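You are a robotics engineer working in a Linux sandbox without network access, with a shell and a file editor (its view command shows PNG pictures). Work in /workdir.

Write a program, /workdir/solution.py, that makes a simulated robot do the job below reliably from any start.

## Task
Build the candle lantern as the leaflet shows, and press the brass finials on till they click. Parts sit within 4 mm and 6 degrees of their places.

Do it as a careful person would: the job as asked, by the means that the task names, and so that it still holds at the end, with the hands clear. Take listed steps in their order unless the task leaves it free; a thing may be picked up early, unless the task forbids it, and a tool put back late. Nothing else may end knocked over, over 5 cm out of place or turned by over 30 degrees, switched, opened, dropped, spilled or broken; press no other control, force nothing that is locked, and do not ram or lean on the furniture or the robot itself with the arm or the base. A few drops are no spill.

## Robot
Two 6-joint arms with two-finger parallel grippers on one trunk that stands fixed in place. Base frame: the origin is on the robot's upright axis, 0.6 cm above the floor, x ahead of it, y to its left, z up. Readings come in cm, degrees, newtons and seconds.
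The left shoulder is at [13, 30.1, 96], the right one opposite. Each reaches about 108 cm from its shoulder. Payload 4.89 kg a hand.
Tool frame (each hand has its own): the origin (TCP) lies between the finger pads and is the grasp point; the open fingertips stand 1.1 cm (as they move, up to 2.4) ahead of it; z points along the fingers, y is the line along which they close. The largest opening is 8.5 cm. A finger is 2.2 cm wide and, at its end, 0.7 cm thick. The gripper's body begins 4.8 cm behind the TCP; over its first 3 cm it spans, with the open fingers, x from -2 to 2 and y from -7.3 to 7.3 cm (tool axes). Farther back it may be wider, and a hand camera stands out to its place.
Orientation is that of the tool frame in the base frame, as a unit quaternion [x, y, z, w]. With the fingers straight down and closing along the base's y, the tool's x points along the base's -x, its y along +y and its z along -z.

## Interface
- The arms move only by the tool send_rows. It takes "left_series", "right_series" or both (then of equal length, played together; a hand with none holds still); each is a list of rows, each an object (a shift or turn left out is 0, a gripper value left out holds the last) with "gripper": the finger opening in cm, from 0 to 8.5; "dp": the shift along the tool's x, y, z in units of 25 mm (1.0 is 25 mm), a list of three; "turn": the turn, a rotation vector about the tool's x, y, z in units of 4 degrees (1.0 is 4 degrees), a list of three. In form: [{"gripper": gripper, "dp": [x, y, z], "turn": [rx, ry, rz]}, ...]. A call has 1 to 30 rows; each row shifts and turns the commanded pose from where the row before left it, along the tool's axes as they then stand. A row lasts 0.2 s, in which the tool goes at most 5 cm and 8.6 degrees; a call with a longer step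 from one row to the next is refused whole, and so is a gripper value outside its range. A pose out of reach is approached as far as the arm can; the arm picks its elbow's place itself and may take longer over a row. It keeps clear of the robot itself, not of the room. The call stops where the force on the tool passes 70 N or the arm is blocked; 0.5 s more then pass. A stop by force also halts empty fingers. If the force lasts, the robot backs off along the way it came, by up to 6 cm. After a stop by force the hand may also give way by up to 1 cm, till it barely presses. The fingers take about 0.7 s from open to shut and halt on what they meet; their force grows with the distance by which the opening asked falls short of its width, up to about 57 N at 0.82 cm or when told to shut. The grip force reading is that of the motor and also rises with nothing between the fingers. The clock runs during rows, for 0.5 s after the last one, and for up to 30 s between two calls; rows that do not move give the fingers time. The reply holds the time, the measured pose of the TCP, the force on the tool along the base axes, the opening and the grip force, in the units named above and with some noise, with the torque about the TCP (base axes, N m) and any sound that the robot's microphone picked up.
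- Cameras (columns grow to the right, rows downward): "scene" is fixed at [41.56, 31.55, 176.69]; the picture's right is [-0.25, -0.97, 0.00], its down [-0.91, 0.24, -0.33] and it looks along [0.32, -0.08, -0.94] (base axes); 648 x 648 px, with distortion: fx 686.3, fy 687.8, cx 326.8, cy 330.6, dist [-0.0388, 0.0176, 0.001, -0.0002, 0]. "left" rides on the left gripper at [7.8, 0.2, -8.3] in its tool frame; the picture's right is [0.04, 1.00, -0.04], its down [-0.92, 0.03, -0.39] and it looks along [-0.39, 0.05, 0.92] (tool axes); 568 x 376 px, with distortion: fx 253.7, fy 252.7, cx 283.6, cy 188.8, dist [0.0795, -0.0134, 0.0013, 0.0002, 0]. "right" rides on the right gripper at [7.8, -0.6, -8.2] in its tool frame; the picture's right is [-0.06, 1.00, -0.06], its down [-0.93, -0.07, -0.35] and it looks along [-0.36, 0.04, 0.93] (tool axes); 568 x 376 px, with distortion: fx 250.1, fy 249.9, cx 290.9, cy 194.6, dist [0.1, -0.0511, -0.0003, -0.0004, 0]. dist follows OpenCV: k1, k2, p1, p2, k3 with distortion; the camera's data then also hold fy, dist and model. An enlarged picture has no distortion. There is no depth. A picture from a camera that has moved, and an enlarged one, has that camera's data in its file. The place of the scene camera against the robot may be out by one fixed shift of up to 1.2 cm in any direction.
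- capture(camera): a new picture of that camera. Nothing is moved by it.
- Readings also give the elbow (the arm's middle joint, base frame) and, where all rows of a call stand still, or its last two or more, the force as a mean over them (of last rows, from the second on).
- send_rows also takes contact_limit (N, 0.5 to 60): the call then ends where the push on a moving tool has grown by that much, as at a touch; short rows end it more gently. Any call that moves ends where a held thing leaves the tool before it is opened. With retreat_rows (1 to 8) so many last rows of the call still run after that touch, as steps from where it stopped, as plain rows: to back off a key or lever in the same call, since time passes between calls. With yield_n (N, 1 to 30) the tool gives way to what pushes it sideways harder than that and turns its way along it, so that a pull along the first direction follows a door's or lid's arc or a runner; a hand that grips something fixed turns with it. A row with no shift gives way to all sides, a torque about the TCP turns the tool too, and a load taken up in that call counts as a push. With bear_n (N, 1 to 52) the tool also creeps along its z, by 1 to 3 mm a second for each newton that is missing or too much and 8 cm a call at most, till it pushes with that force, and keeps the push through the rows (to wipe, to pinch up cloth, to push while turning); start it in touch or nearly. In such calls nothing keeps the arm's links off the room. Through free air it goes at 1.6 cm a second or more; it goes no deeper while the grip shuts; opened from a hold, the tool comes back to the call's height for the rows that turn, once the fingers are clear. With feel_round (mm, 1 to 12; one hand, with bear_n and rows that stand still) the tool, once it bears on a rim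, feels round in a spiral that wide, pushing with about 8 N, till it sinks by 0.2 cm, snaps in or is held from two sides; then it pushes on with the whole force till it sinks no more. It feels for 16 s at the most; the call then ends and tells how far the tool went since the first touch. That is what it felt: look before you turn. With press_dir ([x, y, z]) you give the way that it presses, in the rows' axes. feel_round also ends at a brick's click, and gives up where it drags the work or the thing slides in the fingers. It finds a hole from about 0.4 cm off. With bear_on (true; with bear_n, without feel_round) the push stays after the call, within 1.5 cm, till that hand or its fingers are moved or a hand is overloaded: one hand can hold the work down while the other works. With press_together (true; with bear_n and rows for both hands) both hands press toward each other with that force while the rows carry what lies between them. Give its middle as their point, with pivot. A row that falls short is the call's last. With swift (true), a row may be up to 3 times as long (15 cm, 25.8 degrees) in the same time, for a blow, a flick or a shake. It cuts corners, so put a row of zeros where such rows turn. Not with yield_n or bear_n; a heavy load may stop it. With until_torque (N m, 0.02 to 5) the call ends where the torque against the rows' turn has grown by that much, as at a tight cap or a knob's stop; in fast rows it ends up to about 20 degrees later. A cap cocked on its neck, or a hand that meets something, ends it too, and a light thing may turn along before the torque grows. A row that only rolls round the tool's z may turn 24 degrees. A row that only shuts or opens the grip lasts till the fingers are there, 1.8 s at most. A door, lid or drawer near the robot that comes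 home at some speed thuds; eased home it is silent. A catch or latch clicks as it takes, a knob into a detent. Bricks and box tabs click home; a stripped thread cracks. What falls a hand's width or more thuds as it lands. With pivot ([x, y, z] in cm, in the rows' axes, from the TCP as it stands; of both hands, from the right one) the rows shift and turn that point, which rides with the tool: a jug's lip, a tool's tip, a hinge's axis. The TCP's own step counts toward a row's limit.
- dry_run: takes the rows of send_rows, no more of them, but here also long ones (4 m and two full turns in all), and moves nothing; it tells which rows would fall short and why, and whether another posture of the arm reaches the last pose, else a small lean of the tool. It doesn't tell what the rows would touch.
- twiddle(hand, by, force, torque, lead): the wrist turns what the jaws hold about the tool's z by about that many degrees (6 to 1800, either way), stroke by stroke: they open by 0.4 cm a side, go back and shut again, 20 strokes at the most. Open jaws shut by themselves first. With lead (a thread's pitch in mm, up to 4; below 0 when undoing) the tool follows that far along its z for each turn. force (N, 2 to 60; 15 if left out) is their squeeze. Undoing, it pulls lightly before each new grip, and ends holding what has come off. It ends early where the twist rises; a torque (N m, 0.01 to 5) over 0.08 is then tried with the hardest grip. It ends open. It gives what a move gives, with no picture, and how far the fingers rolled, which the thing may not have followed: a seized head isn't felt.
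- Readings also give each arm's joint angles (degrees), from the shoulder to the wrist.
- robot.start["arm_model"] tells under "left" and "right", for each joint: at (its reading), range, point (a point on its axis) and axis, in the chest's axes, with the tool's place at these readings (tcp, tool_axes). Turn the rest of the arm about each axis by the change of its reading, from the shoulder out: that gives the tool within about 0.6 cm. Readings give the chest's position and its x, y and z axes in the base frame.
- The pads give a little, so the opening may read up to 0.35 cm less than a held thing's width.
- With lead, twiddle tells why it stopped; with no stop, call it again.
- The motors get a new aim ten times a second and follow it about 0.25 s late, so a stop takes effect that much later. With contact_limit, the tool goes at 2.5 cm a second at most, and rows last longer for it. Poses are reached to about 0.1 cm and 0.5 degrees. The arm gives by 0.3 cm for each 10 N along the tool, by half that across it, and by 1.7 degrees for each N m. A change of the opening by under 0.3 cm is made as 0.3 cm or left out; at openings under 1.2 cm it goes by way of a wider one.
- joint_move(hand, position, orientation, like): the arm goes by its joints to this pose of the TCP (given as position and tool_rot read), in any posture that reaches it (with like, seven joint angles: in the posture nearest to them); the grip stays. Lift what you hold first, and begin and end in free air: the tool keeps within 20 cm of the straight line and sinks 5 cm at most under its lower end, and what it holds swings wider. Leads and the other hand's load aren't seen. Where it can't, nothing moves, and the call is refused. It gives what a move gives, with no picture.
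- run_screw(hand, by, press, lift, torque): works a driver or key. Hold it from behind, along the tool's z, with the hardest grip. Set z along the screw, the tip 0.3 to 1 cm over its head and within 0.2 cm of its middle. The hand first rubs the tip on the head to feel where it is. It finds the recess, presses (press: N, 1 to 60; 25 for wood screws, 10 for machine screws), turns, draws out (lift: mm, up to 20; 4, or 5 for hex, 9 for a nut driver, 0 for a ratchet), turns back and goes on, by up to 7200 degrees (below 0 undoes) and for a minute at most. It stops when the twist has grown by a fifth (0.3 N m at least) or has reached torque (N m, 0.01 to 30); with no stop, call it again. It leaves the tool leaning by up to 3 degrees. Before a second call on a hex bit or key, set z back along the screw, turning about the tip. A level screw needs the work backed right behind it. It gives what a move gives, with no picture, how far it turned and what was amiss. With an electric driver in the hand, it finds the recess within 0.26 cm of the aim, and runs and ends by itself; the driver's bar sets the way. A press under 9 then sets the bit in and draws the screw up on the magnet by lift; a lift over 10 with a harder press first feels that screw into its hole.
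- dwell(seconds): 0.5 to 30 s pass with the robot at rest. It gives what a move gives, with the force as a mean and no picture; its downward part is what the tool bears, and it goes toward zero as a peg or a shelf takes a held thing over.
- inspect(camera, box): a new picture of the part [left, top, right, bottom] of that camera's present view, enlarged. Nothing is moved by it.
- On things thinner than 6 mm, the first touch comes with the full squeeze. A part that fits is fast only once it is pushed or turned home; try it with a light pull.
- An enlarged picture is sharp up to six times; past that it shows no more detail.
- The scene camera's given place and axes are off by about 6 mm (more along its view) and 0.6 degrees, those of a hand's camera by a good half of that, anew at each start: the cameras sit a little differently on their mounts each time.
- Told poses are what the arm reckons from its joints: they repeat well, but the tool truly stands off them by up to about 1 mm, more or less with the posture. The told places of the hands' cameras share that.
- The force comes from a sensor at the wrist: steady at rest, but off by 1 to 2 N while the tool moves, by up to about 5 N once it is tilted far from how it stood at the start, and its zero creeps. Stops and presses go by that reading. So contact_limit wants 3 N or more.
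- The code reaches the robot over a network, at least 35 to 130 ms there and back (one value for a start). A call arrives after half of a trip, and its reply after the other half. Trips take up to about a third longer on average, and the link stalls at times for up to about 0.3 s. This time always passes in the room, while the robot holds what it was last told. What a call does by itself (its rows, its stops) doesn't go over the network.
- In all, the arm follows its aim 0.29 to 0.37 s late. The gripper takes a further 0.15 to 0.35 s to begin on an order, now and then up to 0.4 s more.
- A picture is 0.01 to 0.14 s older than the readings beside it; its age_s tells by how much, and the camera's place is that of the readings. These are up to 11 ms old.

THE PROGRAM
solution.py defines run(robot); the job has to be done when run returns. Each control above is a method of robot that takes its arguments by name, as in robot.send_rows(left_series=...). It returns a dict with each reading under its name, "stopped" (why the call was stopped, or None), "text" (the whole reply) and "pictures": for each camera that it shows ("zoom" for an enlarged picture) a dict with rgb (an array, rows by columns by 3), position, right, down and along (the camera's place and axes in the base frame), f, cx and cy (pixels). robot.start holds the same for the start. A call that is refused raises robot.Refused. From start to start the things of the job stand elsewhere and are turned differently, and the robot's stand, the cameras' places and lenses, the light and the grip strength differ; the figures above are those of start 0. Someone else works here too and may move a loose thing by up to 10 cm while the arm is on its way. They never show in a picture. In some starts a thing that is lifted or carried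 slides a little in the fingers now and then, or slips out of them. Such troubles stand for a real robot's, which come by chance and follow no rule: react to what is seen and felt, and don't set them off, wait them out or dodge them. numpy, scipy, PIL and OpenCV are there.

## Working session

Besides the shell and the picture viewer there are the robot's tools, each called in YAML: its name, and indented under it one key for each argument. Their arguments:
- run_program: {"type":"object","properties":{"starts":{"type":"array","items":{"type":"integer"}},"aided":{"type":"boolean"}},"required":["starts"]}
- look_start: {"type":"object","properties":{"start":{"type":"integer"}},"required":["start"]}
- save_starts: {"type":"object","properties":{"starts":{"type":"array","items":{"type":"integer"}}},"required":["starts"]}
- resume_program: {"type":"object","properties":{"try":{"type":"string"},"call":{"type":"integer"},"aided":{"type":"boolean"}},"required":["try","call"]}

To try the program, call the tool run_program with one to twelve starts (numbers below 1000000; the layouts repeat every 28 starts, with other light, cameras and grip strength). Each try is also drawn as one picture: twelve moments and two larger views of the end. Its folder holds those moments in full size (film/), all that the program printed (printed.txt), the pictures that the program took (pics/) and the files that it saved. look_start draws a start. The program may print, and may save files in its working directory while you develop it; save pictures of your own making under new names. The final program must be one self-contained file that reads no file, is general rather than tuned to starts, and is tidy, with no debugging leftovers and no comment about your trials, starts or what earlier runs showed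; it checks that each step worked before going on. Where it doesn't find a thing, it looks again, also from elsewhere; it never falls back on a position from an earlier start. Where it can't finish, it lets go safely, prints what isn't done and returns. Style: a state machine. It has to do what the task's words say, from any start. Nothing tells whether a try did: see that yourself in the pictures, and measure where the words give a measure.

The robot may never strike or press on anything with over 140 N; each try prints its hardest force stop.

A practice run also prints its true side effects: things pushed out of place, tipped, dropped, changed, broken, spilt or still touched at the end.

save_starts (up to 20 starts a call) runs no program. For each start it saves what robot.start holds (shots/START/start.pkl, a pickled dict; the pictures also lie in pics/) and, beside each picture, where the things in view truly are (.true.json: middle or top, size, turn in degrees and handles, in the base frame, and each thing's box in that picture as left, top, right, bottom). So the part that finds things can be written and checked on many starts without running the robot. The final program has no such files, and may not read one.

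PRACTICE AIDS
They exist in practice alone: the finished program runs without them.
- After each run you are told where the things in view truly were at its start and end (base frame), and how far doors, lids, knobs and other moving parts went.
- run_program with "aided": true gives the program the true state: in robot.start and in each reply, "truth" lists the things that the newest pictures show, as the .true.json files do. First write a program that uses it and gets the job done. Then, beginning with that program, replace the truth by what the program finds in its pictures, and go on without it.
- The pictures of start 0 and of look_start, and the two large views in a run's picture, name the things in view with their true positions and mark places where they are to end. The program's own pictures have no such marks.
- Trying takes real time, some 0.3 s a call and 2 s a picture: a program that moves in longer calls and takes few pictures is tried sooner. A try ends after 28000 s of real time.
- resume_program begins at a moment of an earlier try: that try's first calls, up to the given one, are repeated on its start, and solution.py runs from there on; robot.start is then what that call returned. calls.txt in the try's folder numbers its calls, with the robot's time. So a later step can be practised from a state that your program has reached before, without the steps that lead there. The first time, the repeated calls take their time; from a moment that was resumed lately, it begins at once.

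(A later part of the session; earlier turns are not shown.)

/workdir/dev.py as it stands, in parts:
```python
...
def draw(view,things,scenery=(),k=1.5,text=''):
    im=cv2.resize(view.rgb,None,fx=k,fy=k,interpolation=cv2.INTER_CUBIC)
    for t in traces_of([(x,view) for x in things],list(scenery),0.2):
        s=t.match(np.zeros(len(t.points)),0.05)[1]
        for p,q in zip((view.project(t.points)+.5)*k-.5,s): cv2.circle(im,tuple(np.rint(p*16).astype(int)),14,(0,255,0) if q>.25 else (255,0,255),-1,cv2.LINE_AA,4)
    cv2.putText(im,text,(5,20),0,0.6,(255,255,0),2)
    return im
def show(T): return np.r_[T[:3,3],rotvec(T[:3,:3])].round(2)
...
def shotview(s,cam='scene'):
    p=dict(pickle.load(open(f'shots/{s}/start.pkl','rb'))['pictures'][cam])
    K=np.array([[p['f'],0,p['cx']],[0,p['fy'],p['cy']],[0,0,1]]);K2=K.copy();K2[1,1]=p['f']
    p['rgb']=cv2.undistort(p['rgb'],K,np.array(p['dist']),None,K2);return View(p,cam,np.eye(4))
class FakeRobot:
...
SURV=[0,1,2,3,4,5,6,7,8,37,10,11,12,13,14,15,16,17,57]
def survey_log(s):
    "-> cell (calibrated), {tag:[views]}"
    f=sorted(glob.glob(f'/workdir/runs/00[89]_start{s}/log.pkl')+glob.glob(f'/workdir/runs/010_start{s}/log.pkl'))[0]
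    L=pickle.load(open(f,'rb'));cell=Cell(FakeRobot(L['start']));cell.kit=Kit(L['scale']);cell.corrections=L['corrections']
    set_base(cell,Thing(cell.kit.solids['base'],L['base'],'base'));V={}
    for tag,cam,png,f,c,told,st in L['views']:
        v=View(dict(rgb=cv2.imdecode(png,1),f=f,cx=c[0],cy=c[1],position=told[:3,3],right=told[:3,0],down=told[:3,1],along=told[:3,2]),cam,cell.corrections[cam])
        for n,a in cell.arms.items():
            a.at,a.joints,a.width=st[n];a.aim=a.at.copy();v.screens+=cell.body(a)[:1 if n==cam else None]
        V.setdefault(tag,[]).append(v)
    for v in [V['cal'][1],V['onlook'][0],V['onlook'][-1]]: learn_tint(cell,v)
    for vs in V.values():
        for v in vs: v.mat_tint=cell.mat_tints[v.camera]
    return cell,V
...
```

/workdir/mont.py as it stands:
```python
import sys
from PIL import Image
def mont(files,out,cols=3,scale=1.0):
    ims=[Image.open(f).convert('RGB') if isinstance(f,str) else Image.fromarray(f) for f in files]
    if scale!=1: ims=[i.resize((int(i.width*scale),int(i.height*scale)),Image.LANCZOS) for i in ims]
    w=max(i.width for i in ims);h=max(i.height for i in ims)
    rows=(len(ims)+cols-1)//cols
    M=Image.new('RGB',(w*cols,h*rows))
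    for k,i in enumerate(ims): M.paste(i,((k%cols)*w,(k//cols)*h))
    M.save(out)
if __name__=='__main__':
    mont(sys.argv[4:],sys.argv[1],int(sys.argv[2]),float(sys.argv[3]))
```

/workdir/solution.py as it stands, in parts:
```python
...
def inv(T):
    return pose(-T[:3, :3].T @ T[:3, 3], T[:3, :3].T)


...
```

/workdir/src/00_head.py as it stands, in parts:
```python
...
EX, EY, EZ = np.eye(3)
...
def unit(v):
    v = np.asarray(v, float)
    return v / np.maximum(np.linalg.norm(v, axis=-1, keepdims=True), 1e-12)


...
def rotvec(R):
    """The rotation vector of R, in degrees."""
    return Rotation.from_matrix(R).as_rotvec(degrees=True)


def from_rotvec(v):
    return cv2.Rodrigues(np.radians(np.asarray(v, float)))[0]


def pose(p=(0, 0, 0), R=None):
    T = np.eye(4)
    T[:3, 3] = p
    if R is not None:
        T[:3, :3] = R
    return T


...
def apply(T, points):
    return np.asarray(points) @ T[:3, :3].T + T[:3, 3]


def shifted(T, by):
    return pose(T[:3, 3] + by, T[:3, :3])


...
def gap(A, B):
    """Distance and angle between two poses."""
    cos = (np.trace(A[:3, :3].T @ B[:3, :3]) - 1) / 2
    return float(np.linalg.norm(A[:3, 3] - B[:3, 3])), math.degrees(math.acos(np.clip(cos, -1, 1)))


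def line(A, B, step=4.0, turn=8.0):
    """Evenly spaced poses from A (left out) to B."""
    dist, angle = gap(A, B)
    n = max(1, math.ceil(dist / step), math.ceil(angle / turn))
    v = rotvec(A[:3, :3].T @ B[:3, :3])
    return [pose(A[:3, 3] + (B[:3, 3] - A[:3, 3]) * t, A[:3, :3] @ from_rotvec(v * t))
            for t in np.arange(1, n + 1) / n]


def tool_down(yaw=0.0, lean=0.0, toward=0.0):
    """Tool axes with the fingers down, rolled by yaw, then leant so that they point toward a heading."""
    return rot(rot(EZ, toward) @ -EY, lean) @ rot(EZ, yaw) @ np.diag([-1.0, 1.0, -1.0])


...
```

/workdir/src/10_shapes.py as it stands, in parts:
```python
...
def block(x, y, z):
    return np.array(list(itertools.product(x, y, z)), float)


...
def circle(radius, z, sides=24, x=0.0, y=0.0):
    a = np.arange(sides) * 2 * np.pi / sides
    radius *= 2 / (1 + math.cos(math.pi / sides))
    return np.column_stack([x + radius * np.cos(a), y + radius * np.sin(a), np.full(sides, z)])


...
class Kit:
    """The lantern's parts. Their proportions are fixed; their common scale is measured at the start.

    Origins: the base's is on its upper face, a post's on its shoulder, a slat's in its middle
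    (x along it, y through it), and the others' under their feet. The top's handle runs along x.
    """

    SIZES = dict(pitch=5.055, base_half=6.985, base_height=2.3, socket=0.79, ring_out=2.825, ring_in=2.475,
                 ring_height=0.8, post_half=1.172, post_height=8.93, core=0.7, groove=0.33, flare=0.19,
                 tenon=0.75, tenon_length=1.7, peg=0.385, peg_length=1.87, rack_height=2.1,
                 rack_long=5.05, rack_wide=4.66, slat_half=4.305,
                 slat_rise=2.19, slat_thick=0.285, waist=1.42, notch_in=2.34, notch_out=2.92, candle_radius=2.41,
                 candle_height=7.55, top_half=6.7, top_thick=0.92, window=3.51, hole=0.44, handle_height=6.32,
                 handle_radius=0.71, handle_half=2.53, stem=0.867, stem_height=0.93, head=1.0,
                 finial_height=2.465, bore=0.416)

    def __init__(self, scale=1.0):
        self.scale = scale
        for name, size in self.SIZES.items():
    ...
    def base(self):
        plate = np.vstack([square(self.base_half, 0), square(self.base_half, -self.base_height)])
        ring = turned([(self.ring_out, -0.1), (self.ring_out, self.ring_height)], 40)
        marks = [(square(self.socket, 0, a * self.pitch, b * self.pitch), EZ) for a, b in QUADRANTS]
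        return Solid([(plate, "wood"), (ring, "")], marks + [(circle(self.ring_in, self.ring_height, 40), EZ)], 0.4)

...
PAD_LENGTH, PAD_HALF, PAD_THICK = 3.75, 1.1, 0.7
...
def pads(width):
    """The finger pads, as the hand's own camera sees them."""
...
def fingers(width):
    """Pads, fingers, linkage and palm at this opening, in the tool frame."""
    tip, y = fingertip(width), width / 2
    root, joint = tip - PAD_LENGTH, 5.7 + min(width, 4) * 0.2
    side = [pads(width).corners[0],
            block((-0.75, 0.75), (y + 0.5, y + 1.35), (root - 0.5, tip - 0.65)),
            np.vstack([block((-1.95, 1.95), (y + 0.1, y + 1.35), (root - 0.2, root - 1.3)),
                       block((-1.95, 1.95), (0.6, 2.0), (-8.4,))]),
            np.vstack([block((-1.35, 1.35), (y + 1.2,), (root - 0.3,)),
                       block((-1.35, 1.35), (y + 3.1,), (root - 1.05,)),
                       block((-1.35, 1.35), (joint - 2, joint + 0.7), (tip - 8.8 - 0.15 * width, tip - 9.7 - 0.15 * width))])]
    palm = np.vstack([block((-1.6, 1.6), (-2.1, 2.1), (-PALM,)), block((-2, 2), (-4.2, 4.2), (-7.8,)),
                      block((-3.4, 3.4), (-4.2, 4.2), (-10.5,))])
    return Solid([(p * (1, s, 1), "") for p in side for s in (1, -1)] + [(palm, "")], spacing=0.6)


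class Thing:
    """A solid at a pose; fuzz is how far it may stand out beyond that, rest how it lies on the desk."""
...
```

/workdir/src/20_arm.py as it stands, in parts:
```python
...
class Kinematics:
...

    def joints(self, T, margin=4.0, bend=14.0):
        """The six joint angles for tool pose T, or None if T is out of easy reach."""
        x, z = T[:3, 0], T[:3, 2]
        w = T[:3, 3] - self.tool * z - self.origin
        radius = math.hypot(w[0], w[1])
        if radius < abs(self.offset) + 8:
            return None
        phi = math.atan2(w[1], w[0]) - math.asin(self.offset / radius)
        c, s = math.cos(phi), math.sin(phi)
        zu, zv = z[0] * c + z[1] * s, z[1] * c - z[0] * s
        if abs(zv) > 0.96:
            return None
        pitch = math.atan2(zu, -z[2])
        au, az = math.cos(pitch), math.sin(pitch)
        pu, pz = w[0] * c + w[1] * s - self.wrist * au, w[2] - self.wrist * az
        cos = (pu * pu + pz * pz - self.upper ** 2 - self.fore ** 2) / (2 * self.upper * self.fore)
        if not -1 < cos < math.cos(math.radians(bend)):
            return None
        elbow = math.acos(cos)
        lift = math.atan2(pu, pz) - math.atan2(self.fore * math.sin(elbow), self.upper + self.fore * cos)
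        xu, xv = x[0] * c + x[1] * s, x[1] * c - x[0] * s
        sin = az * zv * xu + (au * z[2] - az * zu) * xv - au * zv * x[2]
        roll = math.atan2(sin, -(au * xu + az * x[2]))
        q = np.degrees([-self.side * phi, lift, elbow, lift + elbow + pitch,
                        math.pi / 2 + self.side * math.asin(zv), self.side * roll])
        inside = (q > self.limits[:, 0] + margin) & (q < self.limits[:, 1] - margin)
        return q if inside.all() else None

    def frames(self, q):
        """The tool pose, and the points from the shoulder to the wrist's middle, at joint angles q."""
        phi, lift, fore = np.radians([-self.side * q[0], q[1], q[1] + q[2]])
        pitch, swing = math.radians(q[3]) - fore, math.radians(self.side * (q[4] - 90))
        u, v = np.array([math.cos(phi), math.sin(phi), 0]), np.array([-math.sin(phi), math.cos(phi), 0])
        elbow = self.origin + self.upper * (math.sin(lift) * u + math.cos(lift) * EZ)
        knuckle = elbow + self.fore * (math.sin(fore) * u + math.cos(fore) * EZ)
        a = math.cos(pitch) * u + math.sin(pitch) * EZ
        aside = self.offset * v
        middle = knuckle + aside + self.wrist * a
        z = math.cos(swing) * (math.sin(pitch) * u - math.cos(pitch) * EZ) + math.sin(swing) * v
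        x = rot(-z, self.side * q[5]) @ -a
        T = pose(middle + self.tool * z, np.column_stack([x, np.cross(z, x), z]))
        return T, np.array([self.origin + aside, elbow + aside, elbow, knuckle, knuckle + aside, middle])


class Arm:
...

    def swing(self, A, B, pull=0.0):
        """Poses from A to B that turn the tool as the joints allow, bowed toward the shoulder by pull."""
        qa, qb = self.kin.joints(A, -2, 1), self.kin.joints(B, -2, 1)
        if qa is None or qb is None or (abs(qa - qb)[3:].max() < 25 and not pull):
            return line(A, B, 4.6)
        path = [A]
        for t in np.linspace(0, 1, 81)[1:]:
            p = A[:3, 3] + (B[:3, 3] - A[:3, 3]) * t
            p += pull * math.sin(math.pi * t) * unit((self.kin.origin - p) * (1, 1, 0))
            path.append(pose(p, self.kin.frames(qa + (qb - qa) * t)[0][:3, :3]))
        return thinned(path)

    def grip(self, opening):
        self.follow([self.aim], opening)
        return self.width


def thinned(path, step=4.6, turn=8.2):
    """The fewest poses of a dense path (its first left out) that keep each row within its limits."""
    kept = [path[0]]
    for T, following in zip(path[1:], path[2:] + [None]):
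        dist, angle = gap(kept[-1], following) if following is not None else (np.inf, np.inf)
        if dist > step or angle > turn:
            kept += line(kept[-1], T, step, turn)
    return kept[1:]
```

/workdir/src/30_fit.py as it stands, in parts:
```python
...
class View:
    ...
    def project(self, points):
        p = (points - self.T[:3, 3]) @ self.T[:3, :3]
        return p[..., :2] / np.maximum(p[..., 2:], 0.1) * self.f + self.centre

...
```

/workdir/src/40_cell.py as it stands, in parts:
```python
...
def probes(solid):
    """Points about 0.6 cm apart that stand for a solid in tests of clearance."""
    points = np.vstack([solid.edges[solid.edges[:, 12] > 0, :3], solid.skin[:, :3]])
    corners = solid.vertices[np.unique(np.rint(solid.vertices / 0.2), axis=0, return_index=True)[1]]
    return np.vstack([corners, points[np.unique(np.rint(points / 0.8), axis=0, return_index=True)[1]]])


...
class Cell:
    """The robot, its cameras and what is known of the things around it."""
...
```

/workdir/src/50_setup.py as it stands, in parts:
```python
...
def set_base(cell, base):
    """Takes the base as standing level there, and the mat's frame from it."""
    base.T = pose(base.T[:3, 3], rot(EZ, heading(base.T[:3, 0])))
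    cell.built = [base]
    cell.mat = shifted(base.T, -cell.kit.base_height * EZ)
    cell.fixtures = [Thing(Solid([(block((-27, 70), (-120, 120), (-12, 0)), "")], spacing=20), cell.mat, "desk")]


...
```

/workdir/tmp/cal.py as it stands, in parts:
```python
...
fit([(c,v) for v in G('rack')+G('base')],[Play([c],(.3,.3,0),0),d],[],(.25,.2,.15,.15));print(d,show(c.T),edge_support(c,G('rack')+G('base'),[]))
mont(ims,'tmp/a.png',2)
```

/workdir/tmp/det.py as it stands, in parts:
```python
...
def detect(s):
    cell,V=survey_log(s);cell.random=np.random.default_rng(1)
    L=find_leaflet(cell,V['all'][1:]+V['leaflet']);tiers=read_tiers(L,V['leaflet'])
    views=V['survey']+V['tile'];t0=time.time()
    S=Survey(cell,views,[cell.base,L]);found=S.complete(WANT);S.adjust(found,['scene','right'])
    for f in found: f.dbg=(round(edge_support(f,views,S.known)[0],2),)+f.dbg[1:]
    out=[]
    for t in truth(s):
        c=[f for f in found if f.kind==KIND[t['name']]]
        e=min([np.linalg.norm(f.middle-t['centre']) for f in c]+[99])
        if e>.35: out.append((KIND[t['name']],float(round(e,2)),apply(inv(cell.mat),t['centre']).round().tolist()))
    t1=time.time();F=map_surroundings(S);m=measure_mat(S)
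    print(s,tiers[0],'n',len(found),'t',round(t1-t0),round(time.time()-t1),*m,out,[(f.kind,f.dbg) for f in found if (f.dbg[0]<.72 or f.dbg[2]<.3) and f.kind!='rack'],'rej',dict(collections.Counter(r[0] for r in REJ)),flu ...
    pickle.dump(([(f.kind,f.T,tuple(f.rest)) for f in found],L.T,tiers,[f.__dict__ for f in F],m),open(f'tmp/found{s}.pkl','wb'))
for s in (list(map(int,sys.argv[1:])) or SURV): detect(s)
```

View /workdir/start0/pics/000_scene.png

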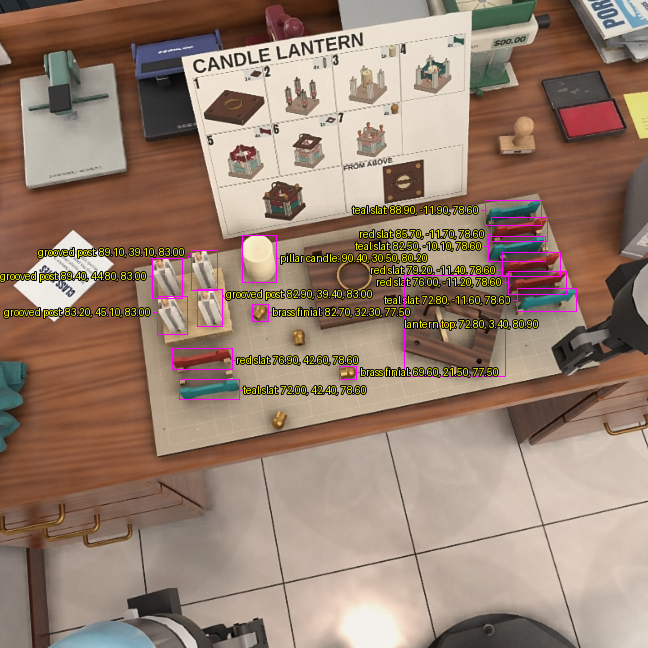

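```bash
cd /workdir && cat > tmp/t.py <<'EOF'
from dev import *
ims=[]
COL=dict(base=(120,60,30),top=(160,90,60),post=(220,220,255),rack=(200,170,90),candle=(255,255,220),teal=(0,170,170),red=(220,30,30),finial=(255,200,0))
for s in SURV[:18]:
    f=sorted(glob.glob(f'/workdir/runs/00[89]_start{s}/log.pkl')+glob.glob(f'/workdir/runs/010_start{s}/log.pkl'))[0]
    L=pickle.load(open(f,'rb'));cell=Cell(FakeRobot(L['start']));cell.kit=Kit(L['scale'])
    set_base(cell,Thing(cell.kit.solids['base'],L['base'],'base'))
    pickle.dump(dict(start={k:(v if k!='pictures' else {c:{a:(b if a!='rgb' else np.zeros(b.shape,np.uint8)) for a,b in p.items()} for c,p in v.items()}) for k,v in L['start'].items()},scale=L['scale'],base=L['base']),open(f'tmp/cell{s}.pkl','wb'))
    found,LT,tiers,F,m=pickle.load(open(f'tmp/found{s}.pkl','rb'))
    k=4.5;im=np.full((int(58*k),int(134*k),3),60,np.uint8)
    px=lambda p:np.rint(np.stack([(67-p[...,1])*k,(31-p[...,0])*k],-1)).astype(np.int32)
    cv2.rectangle(im,tuple(px(m[0])),tuple(px(m[1])),(100,100,90),-1)
    for fi,c in zip(F[::-1],((255,0,255),(0,255,0))):
        h=fi['filled'].sum(2)
        for i,j in np.argwhere(h>0):
            p=fi['corner'][:2]+np.array([i,j])*fi['step']
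            cv2.rectangle(im,tuple(px(p-fi['step']/2)),tuple(px(p+fi['step']/2)),tuple(int(x*(0.3+0.7*h[i,j]/fi['filled'].shape[2])) for x in c),-1)
    for kind,T,_ in sorted(found+[('base',cell.base.T,0)],key=lambda r:r[0]!='rack'):
        for c in cell.kit.solids[kind].corners:
            cv2.polylines(im,[cv2.convexHull(px(apply(inv(cell.mat)@T,c)))],True,COL[kind],1)
    for a in cell.arms.values():
        for r in (90,100): cv2.circle(im,tuple(px(apply(inv(cell.mat),a.kin.origin))),int(r*k),(90,120,255) if a.name=='left' else (255,140,90),1)
    cv2.putText(im,str(s),(5,20),0,0.7,(255,255,0),2);ims.append(im)
Image.fromarray(np.vstack([np.hstack(ims[i:i+3]) for i in range(0,18,3)])).save('tmp/a.png')
EOF
./py tmp/t.py
```

```text
(no output)
```

View /workdir/tmp/a.png

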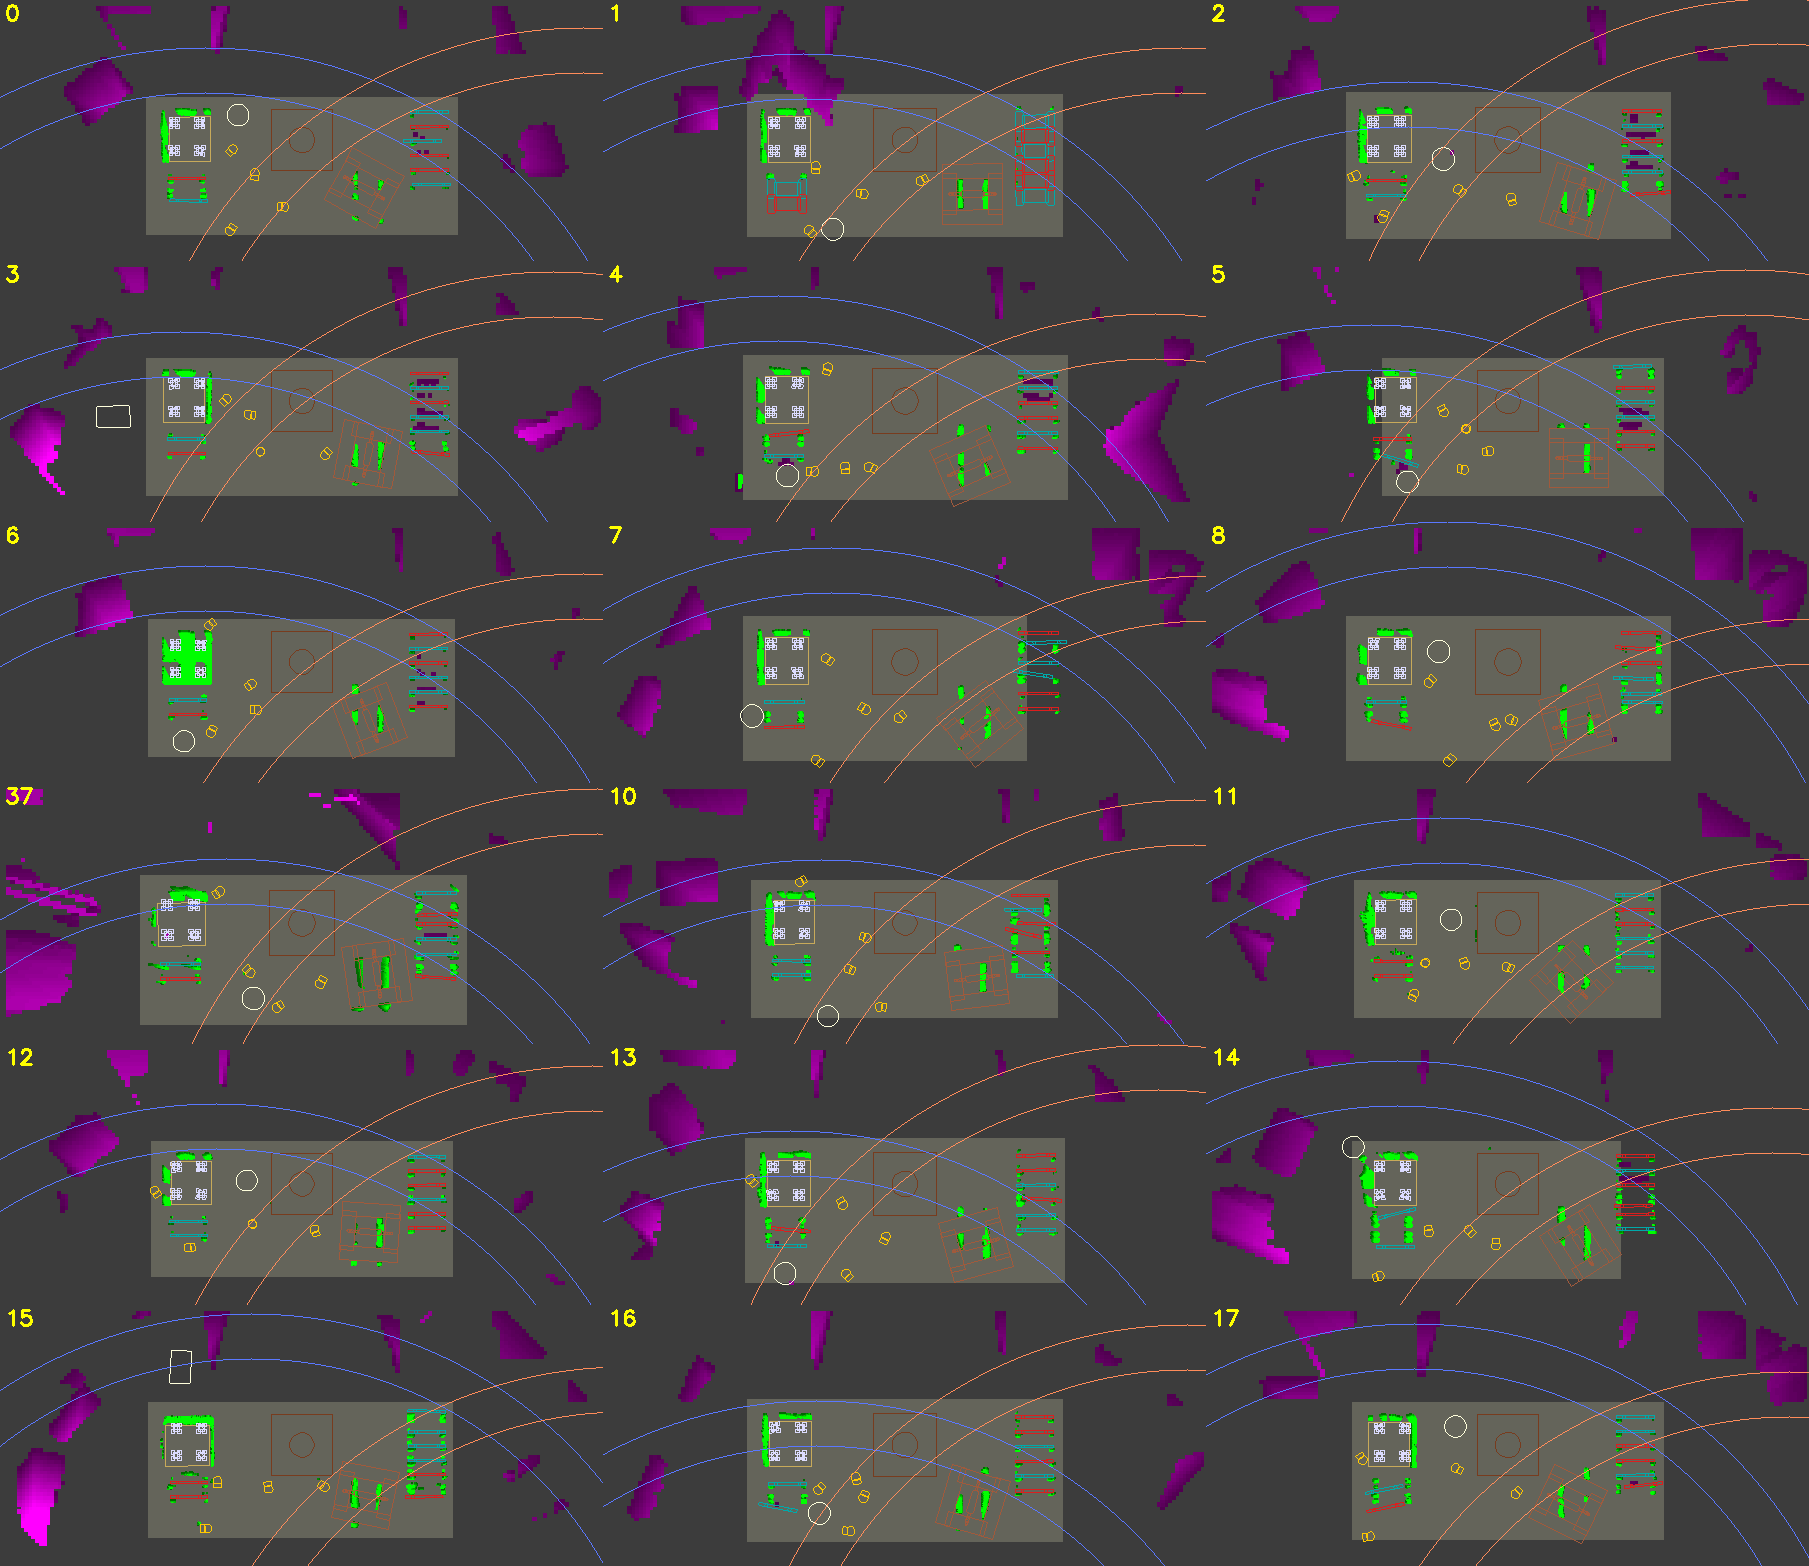

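```bash
cd /workdir && cat > tmp/t.py <<'EOF'
from dev import *
ims=[]
for s in (0,3):
    cell,V=survey_log(s)
    found,LT,tiers,F,m=pickle.load(open(f'tmp/found{s}.pkl','rb'))
    th=[Thing(cell.kit.solids[k],T,k) for k,T,_ in found]
    r=[t for t in th if t.kind=='rack'][0]
    print(show(inv(cell.mat)@r.T),[apply(inv(cell.mat),t.T[:3,3]).round(1) for t in th if t.kind=='post'],cell.kit.scale)
    for v in V['survey'][:2]+V['tile'][2:]:
        im=draw(v,[r],th,k=3);c=(v.project(r.middle)*3).astype(int)
        im=np.pad(im,((400,400),(400,400),(0,0)));ims.append(im[c[1]+170:c[1]+630,c[0]+170:c[0]+630])
Image.fromarray(np.vstack([np.hstack(ims[i:i+3]) for i in (0,3)])).save('tmp/a.png')
k=cell.arms['left'].kin;print(k.__dict__)
EOF
./py tmp/t.py
```

```text
[   0.19   24.99    0.05    0.03    1.61 -179.9 ] [array([ 3.8, 28.4,  2.1]), array([-2.4, 28.4,  2.1]), array([-2.3, 22.7,  2.1]), array([ 3.8, 22.7,  2.1])] 0.976311531451311
[   0.25   26.19    0.02    0.21    0.11 -179.97] [array([-2.3, 28.4,  2. ]), array([-2.3, 22.7,  2.1]), array([ 3.9, 28.4,  2.1]), array([ 3.9, 22.7,  2. ])] 0.9758950250030255Traceback (most recent call last):
  File "/workdir/tmp/t.py", line 12, in <module>
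    Image.fromarray(np.vstack([np.hstack(ims[i:i+3]) for i in (0,3)])).save('tmp/a.png')
                               ~~~~~~~~~^^^^^^^^^^^^
    return _nx.concatenate(arrs, 1, dtype=dtype, casting=casting)
           ~~~~~~~~~~~~~~~^^^^^^^^^^^^^^^^^^^^^^^^^^^^^^^^^^^^^^^
ValueError: all the input array dimensions except for the concatenation axis must match exactly, but along dimension 0, the array at index 0 has size 363 and the array at index 1 has size 460
```

View /workdir/tmp/a.png

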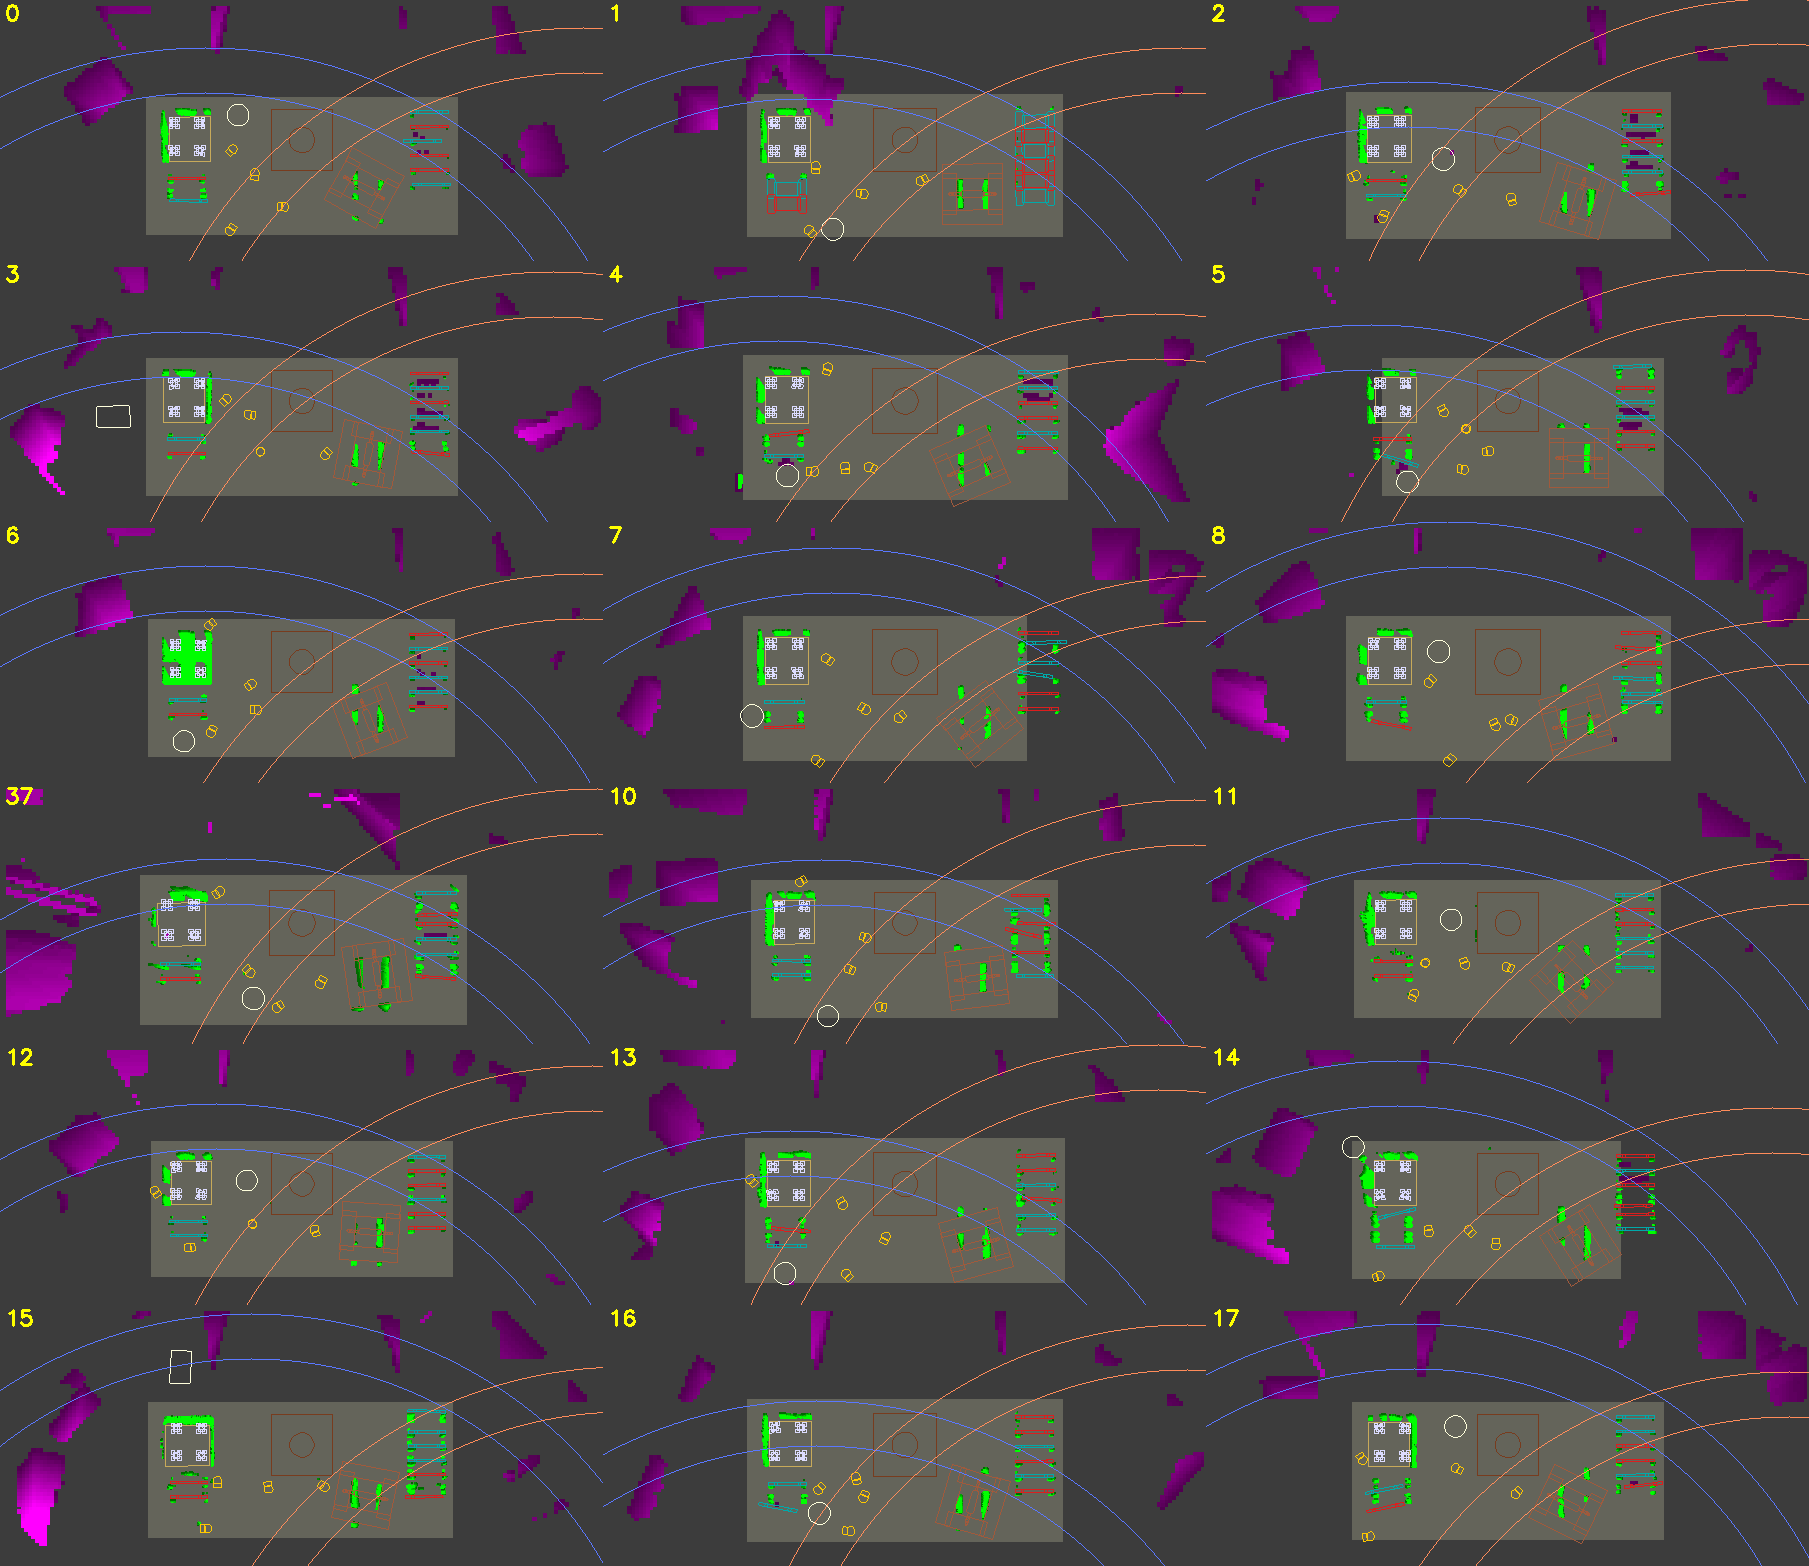

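```bash
cd /workdir && cp -r src src_ctx2 && python3 - <<'EOF'
import re
def sub(f,a,b,cnt=1):
    s=open(f).read(); assert a in s,(f,a); open(f,'w').write(s.replace(a,b,cnt))
def between(f,a,b,new):
    s=open(f).read(); i=s.index(a); j=s.index(b,i) if b else len(s); open(f,'w').write(s[:i]+new+s[j:])
open('ed.py','w').write('''def sub(f,a,b,cnt=1):
    f='/workdir/src/'+f if not f.startswith('/') else f
    s=open(f).read(); assert a in s,(f,a); open(f,'w').write(s.replace(a,b,cnt))
def between(f,a,b,new):
    f='/workdir/src/'+f if not f.startswith('/') else f
    s=open(f).read(); i=s.index(a); j=s.index(b,i) if b else len(s); open(f,'w').write(s[:i]+new+s[j:])
''')
sub('src/10_shapes.py','rack_long=5.05, rack_wide=4.66','rack_long=5.6, rack_wide=5.27')
sub('src/10_shapes.py','side = [pads(width).corners[0],','side = [block((-PAD_HALF, PAD_HALF), (y, y + PAD_THICK), (root, tip)),')
between('src/20_arm.py','    def joints(self','    def frames(','''    def solve(self, T, bend):
        """For tool poses T: the joint angles, and the level shift that leaves the elbow bent by so much."""
        (xx, xy, xz), _, (zx, zy, zz), _ = np.moveaxis(T[..., :3, :], (-1, -2), (0, 1))
        wx, wy, wz = np.moveaxis(T[..., :3, 3] - self.tool * T[..., :3, 2] - self.origin, -1, 0)
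        phi = np.arctan2(wy, wx) - np.arcsin((self.offset / np.hypot(wx, wy)).clip(-1, 1))
        c, s = np.cos(phi), np.sin(phi)
        zu, zv, xu, xv = zx * c + zy * s, zy * c - zx * s, xx * c + xy * s, xy * c - xx * s
        pitch = np.arctan2(zu, -zz)
        au, az = np.cos(pitch), np.sin(pitch)
        pu, pz = wx * c + wy * s - self.wrist * au, wz - self.wrist * az
        squares, product = self.upper ** 2 + self.fore ** 2, 2 * self.upper * self.fore
        elbow = np.arccos(((pu * pu + pz * pz - squares) / product).clip(-1, 1))
        lift = np.arctan2(pu, pz) - np.arctan2(self.fore * np.sin(elbow), self.upper + self.fore * np.cos(elbow))
        roll = np.arctan2(az * zv * xu + (au * zz - az * zu) * xv - au * zv * xz, -(au * xu + az * xz))
        q = np.stack([-self.side * phi, lift, elbow, lift + elbow + pitch,
                      np.pi / 2 + self.side * np.arcsin(zv.clip(-1, 1)), self.side * roll], -1)
        excess = pu - np.sqrt((squares + product * math.cos(math.radians(bend)) - pz * pz).clip(0))
        return np.degrees(q), -np.stack([c, s, 0 * c], -1) * excess.clip(0)[..., None]

    def joints(self, T):
        return self.solve(T, 0)[0]

    def allows(self, q, margin=1.5, bend=7.0):
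        """Whether joint angles keep off the joints' limits and off the postures in which the arm locks."""
        inside = ((q > self.limits[:, 0] + margin) & (q < self.limits[:, 1] - margin)).all(-1)
        return inside & (q[..., 2] > bend) & (abs(q[..., 4] - 90) < 76 - margin)

    def strain(self, T):
        """How awkward tool poses are: 0 where they are easy, infinite where nothing is left for corrections."""
        q = self.joints(T)
        cost = (0.5 * (34 - q[..., 2]).clip(0) + 0.5 * (abs(q[..., 4] - 90) - 45).clip(0)
                + 0.02 * abs(q[..., 5]) + 0.5 * (q[..., 1] + q[..., 2] - q[..., 3] - 30).clip(0))
        return np.where(self.allows(q, 6, 17), cost, np.inf)

    def nearest(self, T):
        """The pose itself, or the same drawn in toward the shoulder till it is within reach."""
        return shifted(T, self.solve(T, 12)[1])

''')
between('src/20_arm.py','    def swing(self','    def grip(','''    def swing(self, A, B, pull=0.0):
        """Poses from A to B that turn the tool as the joints allow, bowed toward the shoulder by pull."""
        qa, qb = self.kin.joints(np.array([A, B]))
        path = [A]
        for t in np.linspace(0, 1, 3 + round(gap(A, B)[0] / 2 + pull + abs(qa - qb).max() / 3))[1:-1]:
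            p = A[:3, 3] + (B[:3, 3] - A[:3, 3]) * t
            p += pull * math.sin(math.pi * t) * unit((self.kin.origin - p) * (1, 1, 0))
            path.append(self.kin.nearest(pose(p, self.kin.frames(qa + (qb - qa) * t)[0][:3, :3])))
        return thinned(path + [B])

    def climb(self, A, rise):
        """Poses from A (included) upward: straight, as far as the reach allows."""
        return [A] + [self.kin.nearest(shifted(A, z * EZ)) for z in np.linspace(0, rise, math.ceil(rise) + 1)[1:]]

''')
between('src/20_arm.py','def thinned(',None,'''def thinned(path, step=4.4, turn=7.8):
    """Poses along a path (its first left out), evenly spaced so that each row keeps within its limits."""
    rows = np.cumsum([0] + [max(np.divide(gap(A, B), (step, turn))) + 1e-6 for A, B in zip(path, path[1:])])
    places = np.interp(np.linspace(0, rows[-1], math.ceil(rows[-1]) + 1)[1:-1], rows, np.arange(len(path)))
    return [blend(path[int(place)], path[int(place) + 1], place % 1) for place in places] + path[-1:]
''')
between('src/00_head.py','def line(','def tool_down','''def blend(A, B, t):
    return pose(A[:3, 3] + (B[:3, 3] - A[:3, 3]) * t, A[:3, :3] @ from_rotvec(rotvec(A[:3, :3].T @ B[:3, :3]) * t))


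def line(A, B, step=4.0, turn=8.0):
    """Evenly spaced poses from A (left out) to B."""
    n = max(1, math.ceil(max(np.divide(gap(A, B), (step, turn)))))
    return [blend(A, B, t) for t in np.arange(1, n + 1) / n]


''')
EOF
cat > tmp/t.py <<'EOF'
from dev import *
L=pickle.load(open('tmp/cell0.pkl','rb'));cell=Cell(FakeRobot(L['start']))
for a in cell.arms.values():
    k=a.kin;print({n:np.round(v,1).tolist() for n,v in k.__dict__.items()});print(k.joints(a.at),a.joints,k.strain(a.at))
t=time.time()
for i in range(1000):k.joints(a.at)
print(time.time()-t)
T=pose((110,0,95),tool_down());print(k.nearest(T)[:3,3],k.joints(k.nearest(T)))
print(len(probes(fingers(2.0))),{n:len(probes(s)) for n,s in cell.kit.solids.items()})
EOF
./py tmp/t.py
```

```text
{'origin': [6.0, 42.0, 96.0], 'side': 1.0, 'offset': -13.4, 'upper': 42.5, 'fore': 39.2, 'wrist': 10.0, 'tool': 24.2, 'limits': [[-170.0, 170.0], [-95.0, 112.0], [2.0, 164.0], [-66.0, 273.0], [-170.0, 170.0], [-175.0, 175.0]]}
[-30.685 -26.545 116.405  89.86   90.    -30.685] [-30.6 -26.5 116.4  89.9  90.  -30.7] 0.6136931054310651
{'origin': [6.0, -42.0, 96.0], 'side': -1.0, 'offset': 13.4, 'upper': 42.5, 'fore': 39.2, 'wrist': 10.0, 'tool': 24.2, 'limits': [[-170.0, 170.0], [-95.0, 112.0], [2.0, 164.0], [-66.0, 273.0], [-170.0, 170.0], [-175.0, 175.0]]}
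[26.073 18.05  77.365 95.416 90.    26.073] [26.1 18.  77.4 95.4 90.  26. ] 0.5214550868116608
0.04546046257019043
[87.322 -6.134 95.   ] [15.136 67.64  12.    79.64  90.    15.136]
775 {'base': 972, 'post': 217, 'candle': 454, 'teal': 107, 'red': 107, 'top': 742, 'finial': 151, 'rack': 570}
```

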